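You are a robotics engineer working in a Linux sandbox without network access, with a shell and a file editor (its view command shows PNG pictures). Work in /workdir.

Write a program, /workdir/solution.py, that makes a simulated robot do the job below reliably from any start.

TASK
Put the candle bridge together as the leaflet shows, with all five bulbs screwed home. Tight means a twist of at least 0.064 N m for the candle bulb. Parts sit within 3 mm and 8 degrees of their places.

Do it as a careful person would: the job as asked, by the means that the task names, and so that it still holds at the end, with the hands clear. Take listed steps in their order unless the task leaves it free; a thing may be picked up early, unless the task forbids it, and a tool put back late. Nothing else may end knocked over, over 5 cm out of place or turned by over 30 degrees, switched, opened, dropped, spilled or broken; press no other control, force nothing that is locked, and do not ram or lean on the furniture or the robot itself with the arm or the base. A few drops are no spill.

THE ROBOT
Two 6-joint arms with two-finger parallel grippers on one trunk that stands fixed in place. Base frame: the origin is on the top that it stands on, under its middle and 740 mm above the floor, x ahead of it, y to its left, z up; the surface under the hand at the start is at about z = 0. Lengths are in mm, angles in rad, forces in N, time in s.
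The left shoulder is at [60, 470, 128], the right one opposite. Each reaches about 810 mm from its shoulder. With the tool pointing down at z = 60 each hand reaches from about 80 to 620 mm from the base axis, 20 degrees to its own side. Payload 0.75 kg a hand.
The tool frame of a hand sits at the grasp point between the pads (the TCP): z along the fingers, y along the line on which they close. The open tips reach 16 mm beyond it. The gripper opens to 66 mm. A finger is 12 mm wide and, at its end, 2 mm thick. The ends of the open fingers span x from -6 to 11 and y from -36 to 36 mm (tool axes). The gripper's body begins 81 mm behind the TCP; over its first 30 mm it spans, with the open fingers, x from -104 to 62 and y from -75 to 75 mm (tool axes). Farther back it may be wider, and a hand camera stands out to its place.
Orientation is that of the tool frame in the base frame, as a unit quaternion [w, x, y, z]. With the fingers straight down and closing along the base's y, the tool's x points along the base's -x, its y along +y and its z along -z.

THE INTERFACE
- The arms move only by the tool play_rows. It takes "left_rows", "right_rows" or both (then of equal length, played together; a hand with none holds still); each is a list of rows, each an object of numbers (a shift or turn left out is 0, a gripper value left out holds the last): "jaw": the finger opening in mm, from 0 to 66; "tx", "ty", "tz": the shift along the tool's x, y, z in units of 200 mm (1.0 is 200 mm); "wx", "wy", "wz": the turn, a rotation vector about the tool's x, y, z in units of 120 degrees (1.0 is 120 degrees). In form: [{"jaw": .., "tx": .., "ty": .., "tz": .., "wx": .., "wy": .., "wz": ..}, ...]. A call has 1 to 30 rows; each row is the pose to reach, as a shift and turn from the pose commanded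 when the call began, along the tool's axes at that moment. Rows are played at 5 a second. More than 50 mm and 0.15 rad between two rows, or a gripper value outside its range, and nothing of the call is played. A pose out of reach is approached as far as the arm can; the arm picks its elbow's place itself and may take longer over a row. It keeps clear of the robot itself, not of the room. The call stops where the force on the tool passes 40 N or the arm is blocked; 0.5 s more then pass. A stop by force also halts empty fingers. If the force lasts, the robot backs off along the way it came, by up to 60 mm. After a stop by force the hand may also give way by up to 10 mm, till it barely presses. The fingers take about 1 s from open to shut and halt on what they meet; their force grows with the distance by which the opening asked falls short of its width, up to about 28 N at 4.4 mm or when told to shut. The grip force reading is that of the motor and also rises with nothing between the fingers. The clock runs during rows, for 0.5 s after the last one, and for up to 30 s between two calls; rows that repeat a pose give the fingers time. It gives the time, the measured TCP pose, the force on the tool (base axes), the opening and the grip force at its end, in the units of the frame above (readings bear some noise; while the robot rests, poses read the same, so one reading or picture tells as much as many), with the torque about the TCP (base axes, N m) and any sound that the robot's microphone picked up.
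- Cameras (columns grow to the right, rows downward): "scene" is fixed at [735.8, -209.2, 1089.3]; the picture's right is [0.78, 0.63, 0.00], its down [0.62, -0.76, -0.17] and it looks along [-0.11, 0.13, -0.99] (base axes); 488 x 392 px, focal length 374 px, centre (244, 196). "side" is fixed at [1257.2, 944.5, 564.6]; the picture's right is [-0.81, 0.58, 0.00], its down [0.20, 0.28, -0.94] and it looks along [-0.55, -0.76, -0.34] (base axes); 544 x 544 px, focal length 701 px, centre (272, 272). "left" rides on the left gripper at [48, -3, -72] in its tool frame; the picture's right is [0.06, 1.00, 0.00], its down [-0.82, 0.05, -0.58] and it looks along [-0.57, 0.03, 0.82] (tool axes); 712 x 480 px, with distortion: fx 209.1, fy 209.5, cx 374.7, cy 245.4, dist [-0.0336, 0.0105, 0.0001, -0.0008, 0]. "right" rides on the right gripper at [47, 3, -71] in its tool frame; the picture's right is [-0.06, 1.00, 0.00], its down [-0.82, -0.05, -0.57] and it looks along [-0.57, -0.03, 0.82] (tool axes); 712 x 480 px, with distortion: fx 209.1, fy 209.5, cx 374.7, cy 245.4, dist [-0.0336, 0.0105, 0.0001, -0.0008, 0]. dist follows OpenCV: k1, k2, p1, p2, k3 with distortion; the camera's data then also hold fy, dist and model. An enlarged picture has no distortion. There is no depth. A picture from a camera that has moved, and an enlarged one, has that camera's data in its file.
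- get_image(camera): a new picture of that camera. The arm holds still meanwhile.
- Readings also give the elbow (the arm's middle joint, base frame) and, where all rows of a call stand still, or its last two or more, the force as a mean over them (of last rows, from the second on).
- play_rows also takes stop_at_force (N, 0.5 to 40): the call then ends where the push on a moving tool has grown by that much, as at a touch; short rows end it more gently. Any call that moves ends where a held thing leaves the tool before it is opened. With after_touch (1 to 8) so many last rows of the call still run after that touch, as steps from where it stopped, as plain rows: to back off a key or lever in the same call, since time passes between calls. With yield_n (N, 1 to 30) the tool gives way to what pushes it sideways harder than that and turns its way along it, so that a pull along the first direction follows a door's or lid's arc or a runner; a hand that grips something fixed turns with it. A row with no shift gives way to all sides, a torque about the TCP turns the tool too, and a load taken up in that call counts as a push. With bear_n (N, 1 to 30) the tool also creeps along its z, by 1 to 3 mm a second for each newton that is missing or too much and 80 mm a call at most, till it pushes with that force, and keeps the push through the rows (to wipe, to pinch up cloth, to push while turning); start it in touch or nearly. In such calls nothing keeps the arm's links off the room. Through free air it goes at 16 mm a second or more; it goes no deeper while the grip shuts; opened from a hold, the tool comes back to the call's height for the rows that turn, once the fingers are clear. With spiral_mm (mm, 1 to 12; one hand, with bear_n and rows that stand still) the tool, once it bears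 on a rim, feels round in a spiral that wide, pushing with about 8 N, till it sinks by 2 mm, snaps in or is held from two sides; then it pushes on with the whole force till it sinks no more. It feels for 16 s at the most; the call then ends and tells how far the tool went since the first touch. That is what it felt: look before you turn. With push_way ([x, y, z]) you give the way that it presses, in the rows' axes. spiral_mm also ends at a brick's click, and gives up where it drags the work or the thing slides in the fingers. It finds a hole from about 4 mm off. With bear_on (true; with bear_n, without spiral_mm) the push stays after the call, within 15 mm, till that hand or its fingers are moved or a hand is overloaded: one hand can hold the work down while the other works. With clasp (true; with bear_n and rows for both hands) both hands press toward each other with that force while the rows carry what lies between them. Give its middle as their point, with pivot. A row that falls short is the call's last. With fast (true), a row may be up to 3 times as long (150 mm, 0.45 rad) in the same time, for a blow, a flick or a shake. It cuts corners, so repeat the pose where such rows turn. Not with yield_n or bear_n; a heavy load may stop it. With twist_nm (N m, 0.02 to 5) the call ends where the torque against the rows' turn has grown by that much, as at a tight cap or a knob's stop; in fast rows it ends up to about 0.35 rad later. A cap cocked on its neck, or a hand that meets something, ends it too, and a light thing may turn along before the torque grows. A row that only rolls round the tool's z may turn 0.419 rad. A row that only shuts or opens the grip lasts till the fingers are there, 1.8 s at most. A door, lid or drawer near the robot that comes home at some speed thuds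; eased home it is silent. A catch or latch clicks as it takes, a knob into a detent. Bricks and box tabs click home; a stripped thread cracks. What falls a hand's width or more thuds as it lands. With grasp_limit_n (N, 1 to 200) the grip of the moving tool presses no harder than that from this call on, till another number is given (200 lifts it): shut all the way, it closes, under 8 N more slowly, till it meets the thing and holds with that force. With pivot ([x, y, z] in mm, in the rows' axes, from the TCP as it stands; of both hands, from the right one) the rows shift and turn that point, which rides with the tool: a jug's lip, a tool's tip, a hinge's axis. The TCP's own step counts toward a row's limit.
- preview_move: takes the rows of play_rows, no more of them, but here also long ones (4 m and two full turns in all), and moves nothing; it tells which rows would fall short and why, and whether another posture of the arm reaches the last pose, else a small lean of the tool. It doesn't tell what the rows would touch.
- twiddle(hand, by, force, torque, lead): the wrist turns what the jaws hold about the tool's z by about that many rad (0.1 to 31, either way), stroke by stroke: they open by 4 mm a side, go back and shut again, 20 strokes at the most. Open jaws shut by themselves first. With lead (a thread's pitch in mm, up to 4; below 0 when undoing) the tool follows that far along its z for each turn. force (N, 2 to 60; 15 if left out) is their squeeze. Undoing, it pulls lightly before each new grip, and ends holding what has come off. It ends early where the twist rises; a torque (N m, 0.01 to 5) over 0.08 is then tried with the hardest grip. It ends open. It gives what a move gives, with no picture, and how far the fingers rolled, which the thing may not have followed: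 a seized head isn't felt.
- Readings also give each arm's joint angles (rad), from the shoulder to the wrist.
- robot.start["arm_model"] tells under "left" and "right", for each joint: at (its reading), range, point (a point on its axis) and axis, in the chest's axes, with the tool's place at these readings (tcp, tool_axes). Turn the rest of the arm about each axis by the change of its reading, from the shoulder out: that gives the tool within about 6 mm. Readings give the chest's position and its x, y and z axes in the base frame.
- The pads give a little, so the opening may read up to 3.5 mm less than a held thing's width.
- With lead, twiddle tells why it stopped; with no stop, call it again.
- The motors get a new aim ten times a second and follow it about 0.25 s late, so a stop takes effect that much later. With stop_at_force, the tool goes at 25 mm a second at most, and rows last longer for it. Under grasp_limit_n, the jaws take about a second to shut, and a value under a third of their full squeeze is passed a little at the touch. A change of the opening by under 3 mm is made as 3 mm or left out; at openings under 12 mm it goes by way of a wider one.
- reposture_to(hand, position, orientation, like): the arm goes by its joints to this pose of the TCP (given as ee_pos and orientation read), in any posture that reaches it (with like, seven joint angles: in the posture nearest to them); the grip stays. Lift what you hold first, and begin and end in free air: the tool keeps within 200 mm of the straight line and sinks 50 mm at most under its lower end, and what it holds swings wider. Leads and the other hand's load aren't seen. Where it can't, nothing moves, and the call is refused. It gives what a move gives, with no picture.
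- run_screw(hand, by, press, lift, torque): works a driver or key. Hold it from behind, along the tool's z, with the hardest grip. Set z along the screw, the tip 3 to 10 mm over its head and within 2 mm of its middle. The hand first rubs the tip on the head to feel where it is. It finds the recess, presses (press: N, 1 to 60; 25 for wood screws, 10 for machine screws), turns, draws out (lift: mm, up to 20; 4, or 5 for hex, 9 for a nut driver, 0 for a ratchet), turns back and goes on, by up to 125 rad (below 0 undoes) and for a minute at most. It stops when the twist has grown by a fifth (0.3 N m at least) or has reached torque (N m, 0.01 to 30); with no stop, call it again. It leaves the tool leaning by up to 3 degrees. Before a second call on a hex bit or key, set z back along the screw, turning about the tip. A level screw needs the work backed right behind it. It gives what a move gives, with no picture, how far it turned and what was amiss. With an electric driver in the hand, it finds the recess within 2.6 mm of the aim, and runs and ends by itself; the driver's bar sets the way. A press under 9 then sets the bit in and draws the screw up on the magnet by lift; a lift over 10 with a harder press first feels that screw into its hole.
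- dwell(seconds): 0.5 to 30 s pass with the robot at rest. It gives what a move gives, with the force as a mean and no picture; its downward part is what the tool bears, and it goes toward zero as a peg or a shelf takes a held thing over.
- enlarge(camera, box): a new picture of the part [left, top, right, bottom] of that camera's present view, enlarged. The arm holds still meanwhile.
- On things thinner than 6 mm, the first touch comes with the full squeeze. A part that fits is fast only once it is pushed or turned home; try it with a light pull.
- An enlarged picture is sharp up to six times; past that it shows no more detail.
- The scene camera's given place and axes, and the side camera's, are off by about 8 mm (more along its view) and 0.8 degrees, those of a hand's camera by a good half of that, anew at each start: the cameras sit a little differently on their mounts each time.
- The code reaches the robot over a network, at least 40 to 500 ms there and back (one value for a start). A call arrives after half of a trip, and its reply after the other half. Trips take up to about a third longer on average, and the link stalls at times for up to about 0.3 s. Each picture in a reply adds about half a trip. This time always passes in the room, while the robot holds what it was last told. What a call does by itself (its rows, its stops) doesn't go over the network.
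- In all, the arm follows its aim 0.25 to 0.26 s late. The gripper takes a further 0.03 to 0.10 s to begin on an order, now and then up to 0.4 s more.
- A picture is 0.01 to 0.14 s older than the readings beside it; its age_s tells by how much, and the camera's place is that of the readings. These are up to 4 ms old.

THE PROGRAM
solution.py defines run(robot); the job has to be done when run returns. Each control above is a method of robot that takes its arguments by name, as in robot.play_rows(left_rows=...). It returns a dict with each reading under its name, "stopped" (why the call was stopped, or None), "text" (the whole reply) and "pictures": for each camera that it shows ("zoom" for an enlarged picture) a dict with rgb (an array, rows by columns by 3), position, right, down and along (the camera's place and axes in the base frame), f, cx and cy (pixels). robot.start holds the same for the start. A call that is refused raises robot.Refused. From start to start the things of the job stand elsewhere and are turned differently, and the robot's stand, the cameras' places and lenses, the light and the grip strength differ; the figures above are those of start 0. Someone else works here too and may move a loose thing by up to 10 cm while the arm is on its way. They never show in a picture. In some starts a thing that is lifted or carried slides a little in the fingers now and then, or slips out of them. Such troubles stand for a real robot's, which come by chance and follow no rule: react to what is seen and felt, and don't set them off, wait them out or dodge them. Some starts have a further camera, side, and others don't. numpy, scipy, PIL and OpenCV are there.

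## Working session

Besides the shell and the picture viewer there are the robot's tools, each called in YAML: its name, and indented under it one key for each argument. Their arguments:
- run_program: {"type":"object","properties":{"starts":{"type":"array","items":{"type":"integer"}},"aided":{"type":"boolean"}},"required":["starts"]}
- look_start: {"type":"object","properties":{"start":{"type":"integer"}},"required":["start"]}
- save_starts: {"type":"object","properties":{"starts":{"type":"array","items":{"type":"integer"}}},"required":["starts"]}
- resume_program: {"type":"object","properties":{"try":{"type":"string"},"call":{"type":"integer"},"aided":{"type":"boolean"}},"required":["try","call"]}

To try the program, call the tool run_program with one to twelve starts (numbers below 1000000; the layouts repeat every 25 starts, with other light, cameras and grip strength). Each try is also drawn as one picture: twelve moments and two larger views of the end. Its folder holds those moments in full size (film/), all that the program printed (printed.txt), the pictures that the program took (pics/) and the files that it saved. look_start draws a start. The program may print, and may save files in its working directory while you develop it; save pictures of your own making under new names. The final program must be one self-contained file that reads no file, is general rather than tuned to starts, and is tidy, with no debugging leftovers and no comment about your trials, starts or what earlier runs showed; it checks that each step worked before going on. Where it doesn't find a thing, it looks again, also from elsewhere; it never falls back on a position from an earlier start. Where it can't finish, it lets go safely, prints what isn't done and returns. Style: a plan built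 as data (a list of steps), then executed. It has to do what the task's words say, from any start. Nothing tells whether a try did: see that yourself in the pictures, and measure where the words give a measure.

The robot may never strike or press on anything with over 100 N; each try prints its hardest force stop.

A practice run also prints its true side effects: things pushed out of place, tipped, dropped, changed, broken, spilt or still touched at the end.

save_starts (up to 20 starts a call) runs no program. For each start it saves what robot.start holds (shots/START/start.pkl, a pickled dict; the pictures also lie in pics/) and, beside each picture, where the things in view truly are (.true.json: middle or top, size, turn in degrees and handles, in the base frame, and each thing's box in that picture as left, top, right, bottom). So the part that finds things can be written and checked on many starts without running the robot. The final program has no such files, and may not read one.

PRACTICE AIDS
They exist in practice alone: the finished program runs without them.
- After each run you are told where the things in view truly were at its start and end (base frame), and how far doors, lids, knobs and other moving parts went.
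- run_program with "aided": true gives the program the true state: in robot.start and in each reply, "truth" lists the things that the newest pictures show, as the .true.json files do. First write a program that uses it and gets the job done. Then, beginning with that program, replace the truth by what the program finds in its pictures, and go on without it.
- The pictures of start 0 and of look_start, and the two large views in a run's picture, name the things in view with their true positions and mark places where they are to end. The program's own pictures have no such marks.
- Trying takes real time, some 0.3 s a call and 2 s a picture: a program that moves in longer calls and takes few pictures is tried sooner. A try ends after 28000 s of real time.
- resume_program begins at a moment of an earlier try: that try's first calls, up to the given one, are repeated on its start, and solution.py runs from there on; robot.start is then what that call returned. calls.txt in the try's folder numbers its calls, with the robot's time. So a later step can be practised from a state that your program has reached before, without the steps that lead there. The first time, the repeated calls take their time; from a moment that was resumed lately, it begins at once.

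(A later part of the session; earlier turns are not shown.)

run_program:
  starts: [101,103,112,113,114,115,116,117,118,119,121,123]

```text
start 101: the program ran to its end; ended at 1097 s after 675 calls; force stops 0; side effects: none; picture: runs/032_start101/film.png
truly, at the start (base frame, mm): candle bridge middle [460.0, -14.0, 79.0], turned 87.0 degrees; drip cup middle [630.0, -425.0, 13.0], turned 22.0 degrees; candle sleeve middle [392.0, -465.0, 10.0], turned 2.0 degrees; drip cup middle [577.0, -319.0, 18.0], turned 169.0 degrees; candle sleeve middle [579.0, -375.0, 42.0], turned 90.0 degrees; drip cup middle [515.0, -300.0, 18.0], turned 90.0 degrees; candle sleeve middle [492.0, -393.0, 42.0], turned -121.0 degrees; drip cup middle [455.0, -277.0, 18.0], turned 110.0 degrees; candle sleeve middle [451.0, -375.0, 42.0], turned 90.0 degrees; drip cup middle [318.0, -244.0, 6.0], turned 104.0 degrees; candle sleeve middle [369.0, -354.0, 42.0], turned -163.0 degrees; wooden tree middle [583.0, 209.0, 24.0], turned 26.0 degrees; wooden tree middle [518.0, 246.0, 24.0], turned 65.0 degrees; wooden tree middle [483.0, 290.0, 32.0], turned 90.0 degrees; wooden tree middle [419.0, 290.0, 32.0], turned 90.0 degrees; candle bulb middle [591.0, 406.0, 28.0], turned -166.0 degrees
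truly, at the end (base frame, mm): candle bridge middle [460.0, -15.0, 79.0], turned 87.0 degrees; drip cup middle [630.0, -425.0, 13.0], turned 22.0 degrees; candle sleeve middle [392.0, -465.0, 10.0], turned 2.0 degrees; drip cup middle [577.0, -319.0, 18.0], turned 169.0 degrees; candle sleeve middle [579.0, -375.0, 42.0], turned 90.0 degrees; drip cup middle [515.0, -300.0, 18.0], turned 90.0 degrees; candle sleeve middle [492.0, -393.0, 42.0], turned -121.0 degrees; drip cup middle [455.0, -277.0, 18.0], turned 110.0 degrees; candle sleeve middle [451.0, -375.0, 42.0], turned 90.0 degrees; drip cup middle [318.0, -244.0, 6.0], turned 104.0 degrees; candle sleeve middle [369.0, -354.0, 42.0], turned -163.0 degrees; wooden tree middle [445.0, -18.0, 169.0], turned -18.0 degrees; wooden tree middle [485.0, -141.0, 33.0], turned 11.0 degrees; wooden tree middle [489.0, -58.0, 33.0], turned 128.0 degrees; wooden tree middle [493.0, 26.0, 33.0], turned -83.0 degrees; candle bulb middle [591.0, 406.0, 28.0], turned -166.0 degrees
99 ! put a tree in place 2: a tree is not where it was
119 ! put a tree in place 2: a tree is not where it was
408 SEARCH tree
453 ! put a tree in place 4: no tree can be taken
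471 SEARCH tree
516 ! put a tree in place 4: no tree can be taken
537 ! put a tree in place 4: a tree is not where it was
573 SEARCH tree
618 ! put a tree in place 4: no tree can be taken
639 ! put a tree in place 4: a tree is not where it was
675 SEARCH tree
675 <run_path>.Abort
675 END cpu122 seated [3, 0, 0, 0] checked 3 tight 0

start 103: the program ran to its end; ended at 2689 s after 1414 calls; force stops 0; side effects: none; picture: runs/032_start103/film.png
truly, at the start (base frame, mm): candle bridge middle [429.0, 9.0, 79.0], turned 95.0 degrees; drip cup middle [676.0, -430.0, 12.0], turned 79.0 degrees; candle sleeve middle [628.0, -262.0, 42.0], turned 139.0 degrees; drip cup middle [579.0, -300.0, 18.0], turned 90.0 degrees; candle sleeve middle [571.0, -358.0, 42.0], turned -76.0 degrees; drip cup middle [515.0, -300.0, 18.0], turned 90.0 degrees; candle sleeve middle [408.0, -386.0, 42.0], turned 134.0 degrees; drip cup middle [441.0, -321.0, 18.0], turned -113.0 degrees; candle sleeve middle [520.0, -219.0, 10.0], turned 1.0 degrees; drip cup middle [311.0, -287.0, 6.0], turned 76.0 degrees; candle sleeve middle [315.0, -349.0, 30.0], turned -179.0 degrees; wooden tree middle [596.0, 215.0, 24.0], turned -16.0 degrees; wooden tree middle [538.0, 218.0, 24.0], turned 137.0 degrees; wooden tree middle [483.0, 290.0, 32.0], turned 90.0 degrees; wooden tree middle [419.0, 290.0, 32.0], turned 90.0 degrees; candle bulb middle [685.0, 311.0, 28.0], turned 103.0 degrees
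truly, at the end (base frame, mm): candle bridge middle [429.0, 6.0, 79.0], turned 95.0 degrees; drip cup middle [394.0, 169.0, 51.0], turned 133.0 degrees; candle sleeve middle [402.0, 87.0, 102.0], turned -121.0 degrees; drip cup middle [417.0, -78.0, 75.0], turned 90.0 degrees; candle sleeve middle [409.0, 5.0, 126.0], turned -51.0 degrees; drip cup middle [409.0, 5.0, 99.0], turned 121.0 degrees; candle sleeve middle [417.0, -78.0, 102.0], turned 165.0 degrees; drip cup middle [402.0, 87.0, 75.0], turned 167.0 degrees; candle sleeve middle [395.0, 169.0, 78.0], turned 158.0 degrees; drip cup middle [423.0, -160.0, 51.0], turned 20.0 degrees; candle sleeve middle [424.0, -160.0, 78.0], turned -168.0 degrees; wooden tree middle [456.0, 51.0, 33.0], turned -48.0 degrees; wooden tree middle [471.0, -115.0, 33.0], turned -173.0 degrees; wooden tree middle [449.0, 133.0, 33.0], turned 118.0 degrees; wooden tree middle [463.0, -33.0, 33.0], turned 49.0 degrees; candle bulb middle [394.0, 169.0, 127.0], turned 64.0 degrees
688 ! put a sleeve in place 4: the sleeve is not seen in the hand
1414 END cpu108 seated [4, 5, 5, 5] checked 19 tight 5

start 112: the program ran to its end; ended at 2313 s after 1457 calls; force stops 0; side effects: none; picture: runs/032_start112/film.png
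truly, at the start (base frame, mm): candle bridge middle [460.0, 0.0, 79.0], turned 90.0 degrees; drip cup middle [682.0, -274.0, 14.0], turned 159.0 degrees; candle sleeve middle [643.0, -375.0, 42.0], turned 90.0 degrees; drip cup middle [592.0, -285.0, 18.0], turned -174.0 degrees; candle sleeve middle [579.0, -375.0, 42.0], turned 90.0 degrees; drip cup middle [428.0, -250.0, 15.0], turned -2.0 degrees; candle sleeve middle [530.0, -394.0, 42.0], turned 75.0 degrees; drip cup middle [436.0, -333.0, 18.0], turned -44.0 degrees; candle sleeve middle [538.0, -236.0, 30.0], turned -178.0 degrees; drip cup middle [309.0, -334.0, 6.0], turned 6.0 degrees; candle sleeve middle [351.0, -239.0, 30.0], turned 50.0 degrees; wooden tree middle [582.0, 201.0, 9.0], turned -160.0 degrees; wooden tree middle [553.0, 217.0, 24.0], turned 76.0 degrees; wooden tree middle [483.0, 290.0, 32.0], turned 90.0 degrees; wooden tree middle [419.0, 290.0, 32.0], turned 90.0 degrees; candle bulb middle [710.0, 229.0, 9.0], turned -126.0 degrees
truly, at the end (base frame, mm): candle bridge middle [459.0, -3.0, 79.0], turned 90.0 degrees; drip cup middle [441.0, -167.0, 51.0], turned -59.0 degrees; candle sleeve middle [438.0, 80.0, 102.0], turned 94.0 degrees; drip cup middle [438.0, 163.0, 51.0], turned -77.0 degrees; candle sleeve middle [438.0, 163.0, 78.0], turned -77.0 degrees; drip cup middle [439.0, 80.0, 75.0], turned -43.0 degrees; candle sleeve middle [439.0, -85.0, 102.0], turned 111.0 degrees; drip cup middle [439.0, -2.0, 99.0], turned 14.0 degrees; candle sleeve middle [439.0, -2.0, 126.0], turned -129.0 degrees; drip cup middle [440.0, -85.0, 75.0], turned 22.0 degrees; candle sleeve middle [441.0, -167.0, 78.0], turned 50.0 degrees; wooden tree middle [489.0, 123.0, 33.0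], turned 56.0 degrees; wooden tree middle [490.0, -44.0, 33.0], turned 115.0 degrees; wooden tree middle [491.0, -127.0, 33.0], turned -130.0 degrees; wooden tree middle [489.0, 40.0, 33.0], turned 99.0 degrees; candle bulb middle [438.0, 80.0, 151.0], turned 129.0 degrees
1457 END cpu122 seated [4, 5, 5, 5] checked 19 tight 5

start 113: the program ran to its end; ended at 2239 s after 1462 calls; force stops 0; side effects: none; picture: runs/032_start113/film.png
truly, at the start (base frame, mm): candle bridge middle [460.0, 0.0, 79.0], turned 90.0 degrees; drip cup middle [639.0, -414.0, 18.0], turned -101.0 degrees; candle sleeve middle [463.0, -414.0, 42.0], turned 60.0 degrees; drip cup middle [590.0, -306.0, 18.0], turned 89.0 degrees; candle sleeve middle [588.0, -381.0, 42.0], turned 89.0 degrees; drip cup middle [473.0, -280.0, 18.0], turned 51.0 degrees; candle sleeve middle [535.0, -336.0, 42.0], turned 21.0 degrees; drip cup middle [447.0, -350.0, 18.0], turned 98.0 degrees; candle sleeve middle [542.0, -234.0, 30.0], turned 179.0 degrees; drip cup middle [229.0, -279.0, 6.0], turned 115.0 degrees; candle sleeve middle [313.0, -236.0, 30.0], turned -67.0 degrees; wooden tree middle [482.0, 296.0, 32.0], turned -75.0 degrees; wooden tree middle [496.0, 239.0, 14.0], turned 172.0 degrees; wooden tree middle [571.0, 220.0, 9.0], turned 105.0 degrees; wooden tree middle [442.0, 245.0, 24.0], turned -114.0 degrees; candle bulb middle [541.0, 458.0, 9.0], turned 0.0 degrees
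truly, at the end (base frame, mm): candle bridge middle [462.0, -2.0, 79.0], turned 90.0 degrees; drip cup middle [443.0, 81.0, 75.0], turned -136.0 degrees; candle sleeve middle [442.0, 163.0, 78.0], turned 12.0 degrees; drip cup middle [443.0, -84.0, 75.0], turned 120.0 degrees; candle sleeve middle [442.0, 81.0, 102.0], turned 60.0 degrees; drip cup middle [442.0, 164.0, 51.0], turned 109.0 degrees; candle sleeve middle [443.0, -84.0, 102.0], turned 47.0 degrees; drip cup middle [443.0, -2.0, 99.0], turned 167.0 degrees; candle sleeve middle [443.0, -2.0, 126.0], turned -172.0 degrees; drip cup middle [442.0, -167.0, 51.0], turned 115.0 degrees; candle sleeve middle [443.0, -167.0, 78.0], turned -70.0 degrees; wooden tree middle [493.0, -44.0, 33.0], turned -19.0 degrees; wooden tree middle [493.0, 41.0, 33.0], turned 139.0 degrees; wooden tree middle [493.0, 123.0, 33.0], turned -6.0 degrees; wooden tree middle [493.0, -126.0, 33.0], turned -15.0 degrees; candle bulb middle [442.0, -167.0, 127.0], turned 158.0 degrees
546 SEARCH cup
1186 ! screw bulb 3 home: the fingers missed the bulb
1462 END cpu117 seated [4, 5, 5, 5] checked 19 tight 5

start 114: the program ran to its end; ended at 2208 s after 1507 calls; force stops 0; side effects: none; picture: runs/032_start114/film.png
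truly, at the start (base frame, mm): candle bridge middle [460.0, 0.0, 79.0], turned 90.0 degrees; drip cup middle [643.0, -300.0, 18.0], turned 90.0 degrees; candle sleeve middle [657.0, -351.0, 42.0], turned 150.0 degrees; drip cup middle [579.0, -300.0, 18.0], turned 90.0 degrees; candle sleeve middle [579.0, -375.0, 42.0], turned 90.0 degrees; drip cup middle [564.0, -241.0, 12.0], turned 17.0 degrees; candle sleeve middle [456.0, -320.0, 42.0], turned -113.0 degrees; drip cup middle [450.0, -251.0, 16.0], turned 9.0 degrees; candle sleeve middle [462.0, -361.0, 42.0], turned 76.0 degrees; drip cup middle [342.0, -242.0, 6.0], turned 4.0 degrees; candle sleeve middle [309.0, -317.0, 30.0], turned -157.0 degrees; wooden tree middle [611.0, 290.0, 32.0], turned 90.0 degrees; wooden tree middle [467.0, 235.0, 16.0], turned -8.0 degrees; wooden tree middle [545.0, 160.0, 9.0], turned -28.0 degrees; wooden tree middle [419.0, 290.0, 32.0], turned 90.0 degrees; candle bulb middle [624.0, 242.0, 28.0], turned 176.0 degrees
truly, at the end (base frame, mm): candle bridge middle [460.0, -6.0, 79.0], turned 90.0 degrees; drip cup middle [440.0, -6.0, 99.0], turned 161.0 degrees; candle sleeve middle [440.0, 76.0, 102.0], turned 153.0 degrees; drip cup middle [441.0, 159.0, 51.0], turned 153.0 degrees; candle sleeve middle [441.0, 159.0, 78.0], turned 76.0 degrees; drip cup middle [441.0, 76.0, 75.0], turned -10.0 degrees; candle sleeve middle [440.0, -89.0, 102.0], turned -88.0 degrees; drip cup middle [440.0, -171.0, 51.0], turned -45.0 degrees; candle sleeve middle [440.0, -6.0, 126.0], turned 82.0 degrees; drip cup middle [440.0, -89.0, 75.0], turned 63.0 degrees; candle sleeve middle [440.0, -171.0, 78.0], turned -153.0 degrees; wooden tree middle [490.0, -48.0, 33.0],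 turned 110.0 degrees; wooden tree middle [490.0, -132.0, 33.0], turned 104.0 degrees; wooden tree middle [491.0, 119.0, 33.0], turned -179.0 degrees; wooden tree middle [491.0, 36.0, 33.0], turned -76.0 degrees; candle bulb middle [440.0, 76.0, 151.0], turned -148.0 degrees
1507 END cpu113 seated [4, 5, 5, 5] checked 19 tight 5

start 115: the program ran to its end; ended at 2528 s after 1369 calls; force stops 0; side effects: none; picture: runs/032_start115/film.png
truly, at the start (base frame, mm): candle bridge middle [441.0, 0.0, 79.0], turned 89.0 degrees; drip cup middle [441.0, -401.0, 18.0], turned -88.0 degrees; candle sleeve middle [670.0, -375.0, 42.0], turned 167.0 degrees; drip cup middle [579.0, -247.0, 13.0], turned -151.0 degrees; candle sleeve middle [589.0, -355.0, 42.0], turned -110.0 degrees; drip cup middle [517.0, -303.0, 18.0], turned 90.0 degrees; candle sleeve middle [379.0, -394.0, 42.0], turned 106.0 degrees; drip cup middle [417.0, -305.0, 18.0], turned -159.0 degrees; candle sleeve middle [463.0, -234.0, 28.0], turned 29.0 degrees; drip cup middle [324.0, -302.0, 6.0], turned 117.0 degrees; candle sleeve middle [353.0, -232.0, 30.0], turned 90.0 degrees; wooden tree middle [537.0, 226.0, 24.0], turned 147.0 degrees; wooden tree middle [547.0, 290.0, 32.0], turned 90.0 degrees; wooden tree middle [483.0, 290.0, 32.0], turned 90.0 degrees; wooden tree middle [419.0, 290.0, 32.0], turned 90.0 degrees; candle bulb middle [535.0, 407.0, 28.0], turned -120.0 degrees
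truly, at the end (base frame, mm): candle bridge middle [440.0, -1.0, 79.0], turned 90.0 degrees; drip cup middle [421.0, 82.0, 75.0], turned 42.0 degrees; candle sleeve middle [421.0, 165.0, 78.0], turned -80.0 degrees; drip cup middle [421.0, 165.0, 51.0], turned 131.0 degrees; candle sleeve middle [420.0, 82.0, 102.0], turned 18.0 degrees; drip cup middle [420.0, 0.0, 99.0], turned 125.0 degrees; candle sleeve middle [420.0, 0.0, 126.0], turned 173.0 degrees; drip cup middle [420.0, -83.0, 75.0], turned -136.0 degrees; candle sleeve middle [419.0, -166.0, 78.0], turned 124.0 degrees; drip cup middle [419.0, -165.0, 51.0], turned 122.0 degrees; candle sleeve middle [420.0, -83.0, 102.0], turned 99.0 degrees; wooden tree middle [470.0, -42.0, 33.0], turned -161.0 degrees; wooden tree middle [471.0, 41.0, 33.0], turned 89.0 degrees; wooden tree middle [470.0, -125.0, 33.0], turned 138.0 degrees; wooden tree middle [472.0, 125.0, 33.0], turned -8.0 degrees; candle bulb middle [421.0, 82.0, 151.0], turned -75.0 degrees
547 ! put a cup in place 1: a cup is not where it was
1369 END cpu116 seated [4, 5, 5, 5] checked 19 tight 5

start 116: the program ran to its end; ended at 1644 s after 1057 calls; force stops 0; side effects: bulb on the floor; picture: runs/032_start116/film.png
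truly, at the start (base frame, mm): candle bridge middle [483.0, -6.0, 79.0], turned 96.0 degrees; drip cup middle [681.0, -314.0, 15.0], turned 163.0 degrees; candle sleeve middle [665.0, -391.0, 42.0], turned 125.0 degrees; drip cup middle [579.0, -300.0, 18.0], turned 90.0 degrees; candle sleeve middle [579.0, -375.0, 42.0], turned 90.0 degrees; drip cup middle [478.0, -363.0, 18.0], turned -5.0 degrees; candle sleeve middle [538.0, -379.0, 42.0], turned -166.0 degrees; drip cup middle [451.0, -300.0, 18.0], turned 90.0 degrees; candle sleeve middle [429.0, -388.0, 42.0], turned 60.0 degrees; drip cup middle [322.0, -289.0, 6.0], turned 132.0 degrees; candle sleeve middle [397.0, -317.0, 42.0], turned 79.0 degrees; wooden tree middle [586.0, 231.0, 24.0], turned 135.0 degrees; wooden tree middle [547.0, 290.0, 32.0], turned 90.0 degrees; wooden tree middle [483.0, 290.0, 32.0], turned 90.0 degrees; wooden tree middle [419.0, 290.0, 32.0], turned 90.0 degrees; candle bulb middle [685.0, 322.0, 28.0], turned 5.0 degrees
truly, at the end (base frame, mm): candle bridge middle [478.0, -8.0, 79.0], turned 96.0 degrees; drip cup middle [476.0, -174.0, 51.0], turned -37.0 degrees; candle sleeve middle [442.0, 154.0, 78.0], turned 125.0 degrees; drip cup middle [441.0, 154.0, 51.0], turned 147.0 degrees; candle sleeve middle [459.0, -10.0, 126.0], turned 110.0 degrees; drip cup middle [459.0, -10.0, 99.0], turned 155.0 degrees; candle sleeve middle [450.0, 72.0, 102.0], turned 158.0 degrees; drip cup middle [450.0, 72.0, 75.0], turned -31.0 degrees; candle sleeve middle [468.0, -92.0, 102.0], turned 90.0 degrees; drip cup middle [467.0, -92.0, 75.0], turned 135.0 degrees; candle sleeve middle [476.0, -174.0, 78.0], turned 88.0 degrees; wooden tree middle [514.0, -46.0, 33.0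], turned 176.0 degrees; wooden tree middle [504.0, 37.0, 33.0], turned 93.0 degrees; wooden tree middle [523.0, -128.0, 33.0], turned -178.0 degrees; wooden tree middle [496.0, 120.0, 33.0], turned 119.0 degrees; candle bulb middle [685.0, 322.0, 28.0], turned 5.0 degrees
1026 ! screw bulb 2 home: a bulb is not seen in its socket
1037 ! screw bulb 2 home: a bulb is not seen in its socket
1048 ! screw bulb 2 home: a bulb is not seen in its socket
1057 Not done: screw bulb 2 home
1057 Not done: put a bulb in place 3
1057 Not done: screw bulb 3 home
1057 Not done: put a bulb in place 4
1057 Not done: screw bulb 4 home
1057 Not done: put a bulb in place 5
1057 Not done: screw bulb 5 home
1057 Not done: check the bulbs
1057 Not done: look the finished bridge over
1057 END cpu102 seated [4, 5, 5, 2] checked 16 tight 1

start 117: the program ran to its end; ended at 2365 s after 1515 calls; force stops 1, the hardest at 40 N; side effects: none; picture: runs/032_start117/film.png
truly, at the start (base frame, mm): candle bridge middle [456.0, 15.0, 79.0], turned 95.0 degrees; drip cup middle [684.0, -357.0, 15.0], turned -70.0 degrees; candle sleeve middle [624.0, -357.0, 42.0], turned -48.0 degrees; drip cup middle [586.0, -298.0, 18.0], turned 87.0 degrees; candle sleeve middle [583.0, -373.0, 42.0], turned 87.0 degrees; drip cup middle [524.0, -251.0, 18.0], turned 119.0 degrees; candle sleeve middle [472.0, -387.0, 42.0], turned 42.0 degrees; drip cup middle [433.0, -263.0, 18.0], turned -20.0 degrees; candle sleeve middle [430.0, -364.0, 42.0], turned 126.0 degrees; drip cup middle [226.0, -305.0, 6.0], turned -133.0 degrees; candle sleeve middle [290.0, -237.0, 30.0], turned -53.0 degrees; wooden tree middle [611.0, 290.0, 32.0], turned 90.0 degrees; wooden tree middle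 [553.0, 225.0, 24.0], turned 169.0 degrees; wooden tree middle [591.0, 232.0, 9.0], turned -18.0 degrees; wooden tree middle [419.0, 290.0, 32.0], turned 90.0 degrees; candle bulb middle [549.0, 455.0, 9.0], turned -156.0 degrees
truly, at the end (base frame, mm): candle bridge middle [452.0, 16.0, 79.0], turned 94.0 degrees; drip cup middle [443.0, -150.0, 51.0], turned 92.0 degrees; candle sleeve middle [432.0, 15.0, 126.0], turned -9.0 degrees; drip cup middle [427.0, 96.0, 75.0], turned 175.0 degrees; candle sleeve middle [421.0, 179.0, 78.0], turned -10.0 degrees; drip cup middle [422.0, 179.0, 51.0], turned -1.0 degrees; candle sleeve middle [427.0, 97.0, 102.0], turned -77.0 degrees; drip cup middle [433.0, 15.0, 99.0], turned -79.0 degrees; candle sleeve middle [437.0, -68.0, 102.0], turned 156.0 degrees; drip cup middle [438.0, -68.0, 75.0], turned -132.0 degrees; candle sleeve middle [443.0, -150.0, 78.0], turned -87.0 degrees; wooden tree middle [486.0, -24.0, 33.0], turned -41.0 degrees; wooden tree middle [481.0, 59.0, 33.0], turned 139.0 degrees; wooden tree middle [476.0, 143.0, 33.0], turned -11.0 degrees; wooden tree middle [492.0, -106.0, 33.0], turned 140.0 degrees; candle bulb middle [427.0, 97.0, 151.0], turned -174.0 degrees
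918 ! put a bulb in place 2: the left arm was stopped: stopped in row 2 (left hand): the force on the tool passed its limit at 40 N (t
1515 END cpu135 seated [4, 5, 5, 5] checked 19 tight 5

start 118: the program ran to its end; ended at 2433 s after 1418 calls; force stops 0; side effects: none; picture: runs/032_start118/film.png
truly, at the start (base frame, mm): candle bridge middle [456.0, -8.0, 79.0], turned 94.0 degrees; drip cup middle [628.0, -420.0, 15.0], turned -13.0 degrees; candle sleeve middle [581.0, -460.0, 10.0], turned 178.0 degrees; drip cup middle [593.0, -328.0, 18.0], turned 177.0 degrees; candle sleeve middle [597.0, -213.0, 10.0], turned -174.0 degrees; drip cup middle [536.0, -312.0, 18.0], turned 115.0 degrees; candle sleeve middle [499.0, -394.0, 42.0], turned -19.0 degrees; drip cup middle [451.0, -300.0, 18.0], turned 90.0 degrees; candle sleeve middle [454.0, -345.0, 42.0], turned 64.0 degrees; drip cup middle [350.0, -355.0, 15.0], turned -23.0 degrees; candle sleeve middle [339.0, -303.0, 30.0], turned 45.0 degrees; wooden tree middle [602.0, 227.0, 24.0], turned -120.0 degrees; wooden tree middle [560.0, 213.0, 24.0], turned 106.0 degrees; wooden tree middle [427.0, 231.0, 13.0], turned -119.0 degrees; wooden tree middle [419.0, 290.0, 32.0], turned 90.0 degrees; candle bulb middle [641.0, 244.0, 28.0], turned -168.0 degrees
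truly, at the end (base frame, mm): candle bridge middle [452.0, -10.0, 79.0], turned 93.0 degrees; drip cup middle [427.0, 71.0, 75.0], turned 116.0 degrees; candle sleeve middle [442.0, -176.0, 78.0], turned -144.0 degrees; drip cup middle [432.0, -11.0, 99.0], turned -149.0 degrees; candle sleeve middle [437.0, -94.0, 102.0], turned 92.0 degrees; drip cup middle [436.0, -94.0, 75.0], turned 143.0 degrees; candle sleeve middle [427.0, 71.0, 102.0], turned 132.0 degrees; drip cup middle [442.0, -175.0, 51.0], turned 65.0 degrees; candle sleeve middle [422.0, 153.0, 78.0], turned -131.0 degrees; drip cup middle [422.0, 154.0, 51.0], turned -166.0 degrees; candle sleeve middle [431.0, -11.0, 126.0], turned 98.0 degrees; wooden tree middle [490.0, -133.0, 33.0], turned -83.0 degrees; wooden tree middle [485.0, -50.0, 33.0], turned 127.0 degrees; wooden tree middle [475.0, 117.0, 33.0], turned 132.0 degrees; wooden tree middle [481.0, 34.0, 33.0], turned 139.0 degrees; candle bulb middle [427.0, 71.0, 151.0], turned -126.0 degrees
1418 END cpu119 seated [4, 5, 5, 5] checked 19 tight 5

start 119: the program ran to its end; ended at 2156 s after 1404 calls; force stops 0; side effects: none; picture: runs/032_start119/film.png
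truly, at the start (base frame, mm): candle bridge middle [448.0, -6.0, 79.0], turned 91.0 degrees; drip cup middle [684.0, -310.0, 13.0], turned -66.0 degrees; candle sleeve middle [422.0, -465.0, 10.0], turned -176.0 degrees; drip cup middle [579.0, -300.0, 18.0], turned 90.0 degrees; candle sleeve middle [579.0, -375.0, 42.0], turned 90.0 degrees; drip cup middle [495.0, -268.0, 18.0], turned -102.0 degrees; candle sleeve middle [492.0, -357.0, 42.0], turned -83.0 degrees; drip cup middle [441.0, -260.0, 18.0], turned -4.0 degrees; candle sleeve middle [473.0, -320.0, 42.0], turned 97.0 degrees; drip cup middle [337.0, -233.0, 6.0], turned 63.0 degrees; candle sleeve middle [339.0, -291.0, 30.0], turned 29.0 degrees; wooden tree middle [611.0, 209.0, 24.0], turned -4.0 degrees; wooden tree middle [545.0, 314.0, 32.0], turned 85.0 degrees; wooden tree middle [555.0, 207.0, 24.0], turned -127.0 degrees; wooden tree middle [417.0, 325.0, 32.0], turned 85.0 degrees; candle bulb middle [647.0, 375.0, 38.0], turned 85.0 degrees
truly, at the end (base frame, mm): candle bridge middle [446.0, -6.0, 79.0], turned 90.0 degrees; drip cup middle [426.0, -171.0, 51.0], turned -69.0 degrees; candle sleeve middle [427.0, -170.0, 78.0], turned 104.0 degrees; drip cup middle [426.0, 77.0, 75.0], turned -148.0 degrees; candle sleeve middle [426.0, 159.0, 78.0], turned 163.0 degrees; drip cup middle [426.0, 159.0, 51.0], turned 17.0 degrees; candle sleeve middle [426.0, -6.0, 126.0], turned -16.0 degrees; drip cup middle [426.0, -5.0, 99.0], turned 64.0 degrees; candle sleeve middle [426.0, 76.0, 102.0], turned -119.0 degrees; drip cup middle [427.0, -88.0, 75.0], turned 6.0 degrees; candle sleeve middle [427.0, -88.0, 102.0], turned 42.0 degrees; wooden tree middle [477.0, -48.0, 33.0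], turned 47.0 degrees; wooden tree middle [476.0, 119.0, 33.0], turned 108.0 degrees; wooden tree middle [477.0, -131.0, 33.0], turned -76.0 degrees; wooden tree middle [477.0, 36.0, 33.0], turned -92.0 degrees; candle bulb middle [426.0, -88.0, 151.0], turned -43.0 degrees
368 ! put a tree in place 1: the tree does not go in
1404 END cpu108 seated [4, 5, 5, 5] checked 19 tight 5

start 121: the program ran to its end; ended at 2403 s after 1358 calls; force stops 0; side effects: none; picture: runs/032_start121/film.png
truly, at the start (base frame, mm): candle bridge middle [457.0, -2.0, 79.0], turned 90.0 degrees; drip cup middle [673.0, -265.0, 18.0], turned -162.0 degrees; candle sleeve middle [638.0, -447.0, 10.0], turned -177.0 degrees; drip cup middle [589.0, -296.0, 18.0], turned 90.0 degrees; candle sleeve middle [588.0, -371.0, 42.0], turned 90.0 degrees; drip cup middle [515.0, -320.0, 18.0], turned 130.0 degrees; candle sleeve middle [554.0, -235.0, 30.0], turned 153.0 degrees; drip cup middle [438.0, -318.0, 18.0], turned -76.0 degrees; candle sleeve middle [476.0, -259.0, 42.0], turned -82.0 degrees; drip cup middle [372.0, -317.0, 18.0], turned 97.0 degrees; candle sleeve middle [335.0, -372.0, 30.0], turned -4.0 degrees; wooden tree middle [520.0, 217.0, 9.0], turned -163.0 degrees; wooden tree middle [422.0, 247.0, 24.0], turned 152.0 degrees; wooden tree middle [612.0, 208.0, 24.0], turned 72.0 degrees; wooden tree middle [432.0, 310.0, 32.0], turned 86.0 degrees; candle bulb middle [655.0, 458.0, 9.0], turned -166.0 degrees
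truly, at the end (base frame, mm): candle bridge middle [447.0, -5.0, 79.0], turned 92.0 degrees; drip cup middle [424.0, 76.0, 75.0], turned -170.0 degrees; candle sleeve middle [434.0, -170.0, 78.0], turned -10.0 degrees; drip cup middle [421.0, 159.0, 51.0], turned 177.0 degrees; candle sleeve middle [426.0, -5.0, 126.0], turned 124.0 degrees; drip cup middle [428.0, -6.0, 99.0], turned 163.0 degrees; candle sleeve middle [424.0, 77.0, 102.0], turned 120.0 degrees; drip cup middle [430.0, -88.0, 75.0], turned -58.0 degrees; candle sleeve middle [421.0, 159.0, 78.0], turned -141.0 degrees; drip cup middle [434.0, -170.0, 51.0], turned 114.0 degrees; candle sleeve middle [431.0, -88.0, 102.0], turned 26.0 degrees; wooden tree middle [473.0, 121.0, 33.0], turned -129.0 degrees; wooden tree middle [483.0, -128.0, 33.0], turned -101.0 degrees; wooden tree middle [480.0, -45.0, 33.0], turned 137.0 degrees; wooden tree middle [476.0, 39.0, 33.0], turned 48.0 degrees; candle bulb middle [655.0, 458.0, 9.0], turned -166.0 degrees
300 ! put a tree in place 3: the tree does not go in
406 ! put a tree in place 3: the tree does not go in
1334 ! screw bulb 2 home: a bulb is not seen in its socket
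1345 ! screw bulb 2 home: a bulb is not seen in its socket
1356 ! screw bulb 2 home: a bulb is not seen in its socket
1358 Not done: screw bulb 2 home
1358 Not done: put a bulb in place 3
1358 Not done: screw bulb 3 home
1358 Not done: put a bulb in place 4
1358 Not done: screw bulb 4 home
1358 Not done: put a bulb in place 5
1358 Not done: screw bulb 5 home
1358 Not done: check the bulbs
1358 Not done: look the finished bridge over
1358 END cpu131 seated [4, 5, 5, 2] checked 15 tight 1

start 123: the program ran to its end; ended at 2262 s after 1421 calls; force stops 0; side effects: none; picture: runs/032_start123/film.png
truly, at the start (base frame, mm): candle bridge middle [453.0, -100.0, 79.0], turned 91.0 degrees; drip cup middle [647.0, -435.0, 18.0], turned 96.0 degrees; candle sleeve middle [582.0, -513.0, 42.0], turned 103.0 degrees; drip cup middle [567.0, -356.0, 18.0], turned 53.0 degrees; candle sleeve middle [579.0, -475.0, 42.0], turned 90.0 degrees; drip cup middle [528.0, -419.0, 18.0], turned 93.0 degrees; candle sleeve middle [464.0, -330.0, 28.0], turned -153.0 degrees; drip cup middle [451.0, -400.0, 18.0], turned 90.0 degrees; candle sleeve middle [497.0, -478.0, 42.0], turned -46.0 degrees; drip cup middle [288.0, -444.0, 6.0], turned 170.0 degrees; candle sleeve middle [305.0, -373.0, 30.0], turned -178.0 degrees; wooden tree middle [544.0, 118.0, 24.0], turned -103.0 degrees; wooden tree middle [560.0, 220.0, 32.0], turned 95.0 degrees; wooden tree middle [579.0, 142.0, 24.0], turned 86.0 degrees; wooden tree middle [510.0, 139.0, 9.0], turned -180.0 degrees; candle bulb middle [713.0, 264.0, 9.0], turned 90.0 degrees
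truly, at the end (base frame, mm): candle bridge middle [450.0, -99.0, 79.0], turned 92.0 degrees; drip cup middle [423.0, 64.0, 51.0], turned -164.0 degrees; candle sleeve middle [432.0, -183.0, 102.0], turned -174.0 degrees; drip cup middle [426.0, -18.0, 75.0], turned 91.0 degrees; candle sleeve middle [435.0, -265.0, 78.0], turned 120.0 degrees; drip cup middle [436.0, -265.0, 51.0], turned 103.0 degrees; candle sleeve middle [423.0, 65.0, 78.0], turned -158.0 degrees; drip cup middle [430.0, -100.0, 99.0], turned 127.0 degrees; candle sleeve middle [426.0, -18.0, 102.0], turned 8.0 degrees; drip cup middle [432.0, -182.0, 75.0], turned -159.0 degrees; candle sleeve middle [429.0, -100.0, 126.0], turned -169.0 degrees; wooden tree middle [482.0, -140.0, 33.0], turned -30.0 degrees; wooden tree middle [486.0, -223.0, 33.0], turned 77.0 degrees; wooden tree middle [479.0, -56.0, 33.0], turned 137.0 degrees; wooden tree middle [475.0, 27.0, 33.0], turned 167.0 degrees; candle bulb middle [423.0, 65.0, 127.0], turned -75.0 degrees
1421 END cpu123 seated [4, 5, 5, 5] checked 19 tight 5
```

```bash
cd /workdir; cp -r src src_v4; wc -l src/*.py; ls runs | tail -20; cat src/j_run.py
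```

```text
   305 src/a_geom.py
    66 src/b_models.py
   281 src/c_vision.py
   245 src/d_arm.py
   103 src/e_scene.py
   336 src/f_parts.py
   130 src/g_world.py
   360 src/h_plan.py
   539 src/i_job.py
    49 src/j_run.py
  2414 total
031_start11
031_start2
031_start4
031_start5
031_start6
031_start7
031_start8
031_start9
032_start101
032_start103
032_start112
032_start113
032_start114
032_start115
032_start116
032_start117
032_start118
032_start119
032_start121
032_start123


# ---------------------------------------------------------------- the plan

# The leaflet's order of the kinds; within a kind, the places that are hardest to reach come first.
ORDER = {'tree': (1, 2, 0, 3), 'cup': (4, 3, 2, 1, 0), 'sleeve': (4, 3, 2, 1, 0), 'bulb': (0, 1, 2, 3, 4)}
Step = namedtuple('Step', 'words action is_done subject tries')


def make_plan(job):
    plan = [Step('get over a mishap', job.recover, job.is_steady, (), 100),
            Step('find the bridge and the parts', job.survey, job.is_surveyed, (), 40)]
    plan += [Step(f'line the {arm.side} arm up with the bridge', job.calibrate, job.is_calibrated, (arm,), 6)
             for arm in job.arms]
    for kind, places in ORDER.items():
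        for place in places:
            seat = SEATS[kind][place]
            plan.append(Step(f'put a {kind} in place {place + 1}', job.fill, job.is_filled, (seat,), 30))
            if kind == 'bulb':
                plan.append(Step(f'screw bulb {place + 1} home', job.screw, job.is_tight, (seat,), 6))
        plan.append(Step(f'check the {kind}s', job.inspect, job.is_inspected, (kind,), 20))
    return plan + [Step('take the hands away', job.withdraw, job.is_withdrawn, (), 10),
                   Step('look the finished bridge over', job.survey, job.is_reviewed, (), 4)]


def unfinished(plan):
    return [step for step in plan if not step.is_done(*step.subject)]


def execute(job, plan):
    """Work on the first step that is not done, until all are done or one has had all its tries."""
    tried = Counter()
    while (left := unfinished(plan)) and tried[left[0]] < left[0].tries:
        step = left[0]
        tried[step] += 1
        try:
            step.action(*step.subject)
        except (Mishap, job.robot.Refused, ArithmeticError, LookupError, ValueError, cv2.error) as mishap:
            print(f'Trouble while trying to {step.words}: {mishap}')
            job.shaken = True


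def run(robot):
    job = Job(robot)
    plan = make_plan(job)
    execute(job, plan)
    execute(job, [step for step in plan if step.action in (job.recover, job.withdraw)])
    for step in unfinished(plan):
        print('Not done:', step.words)
```

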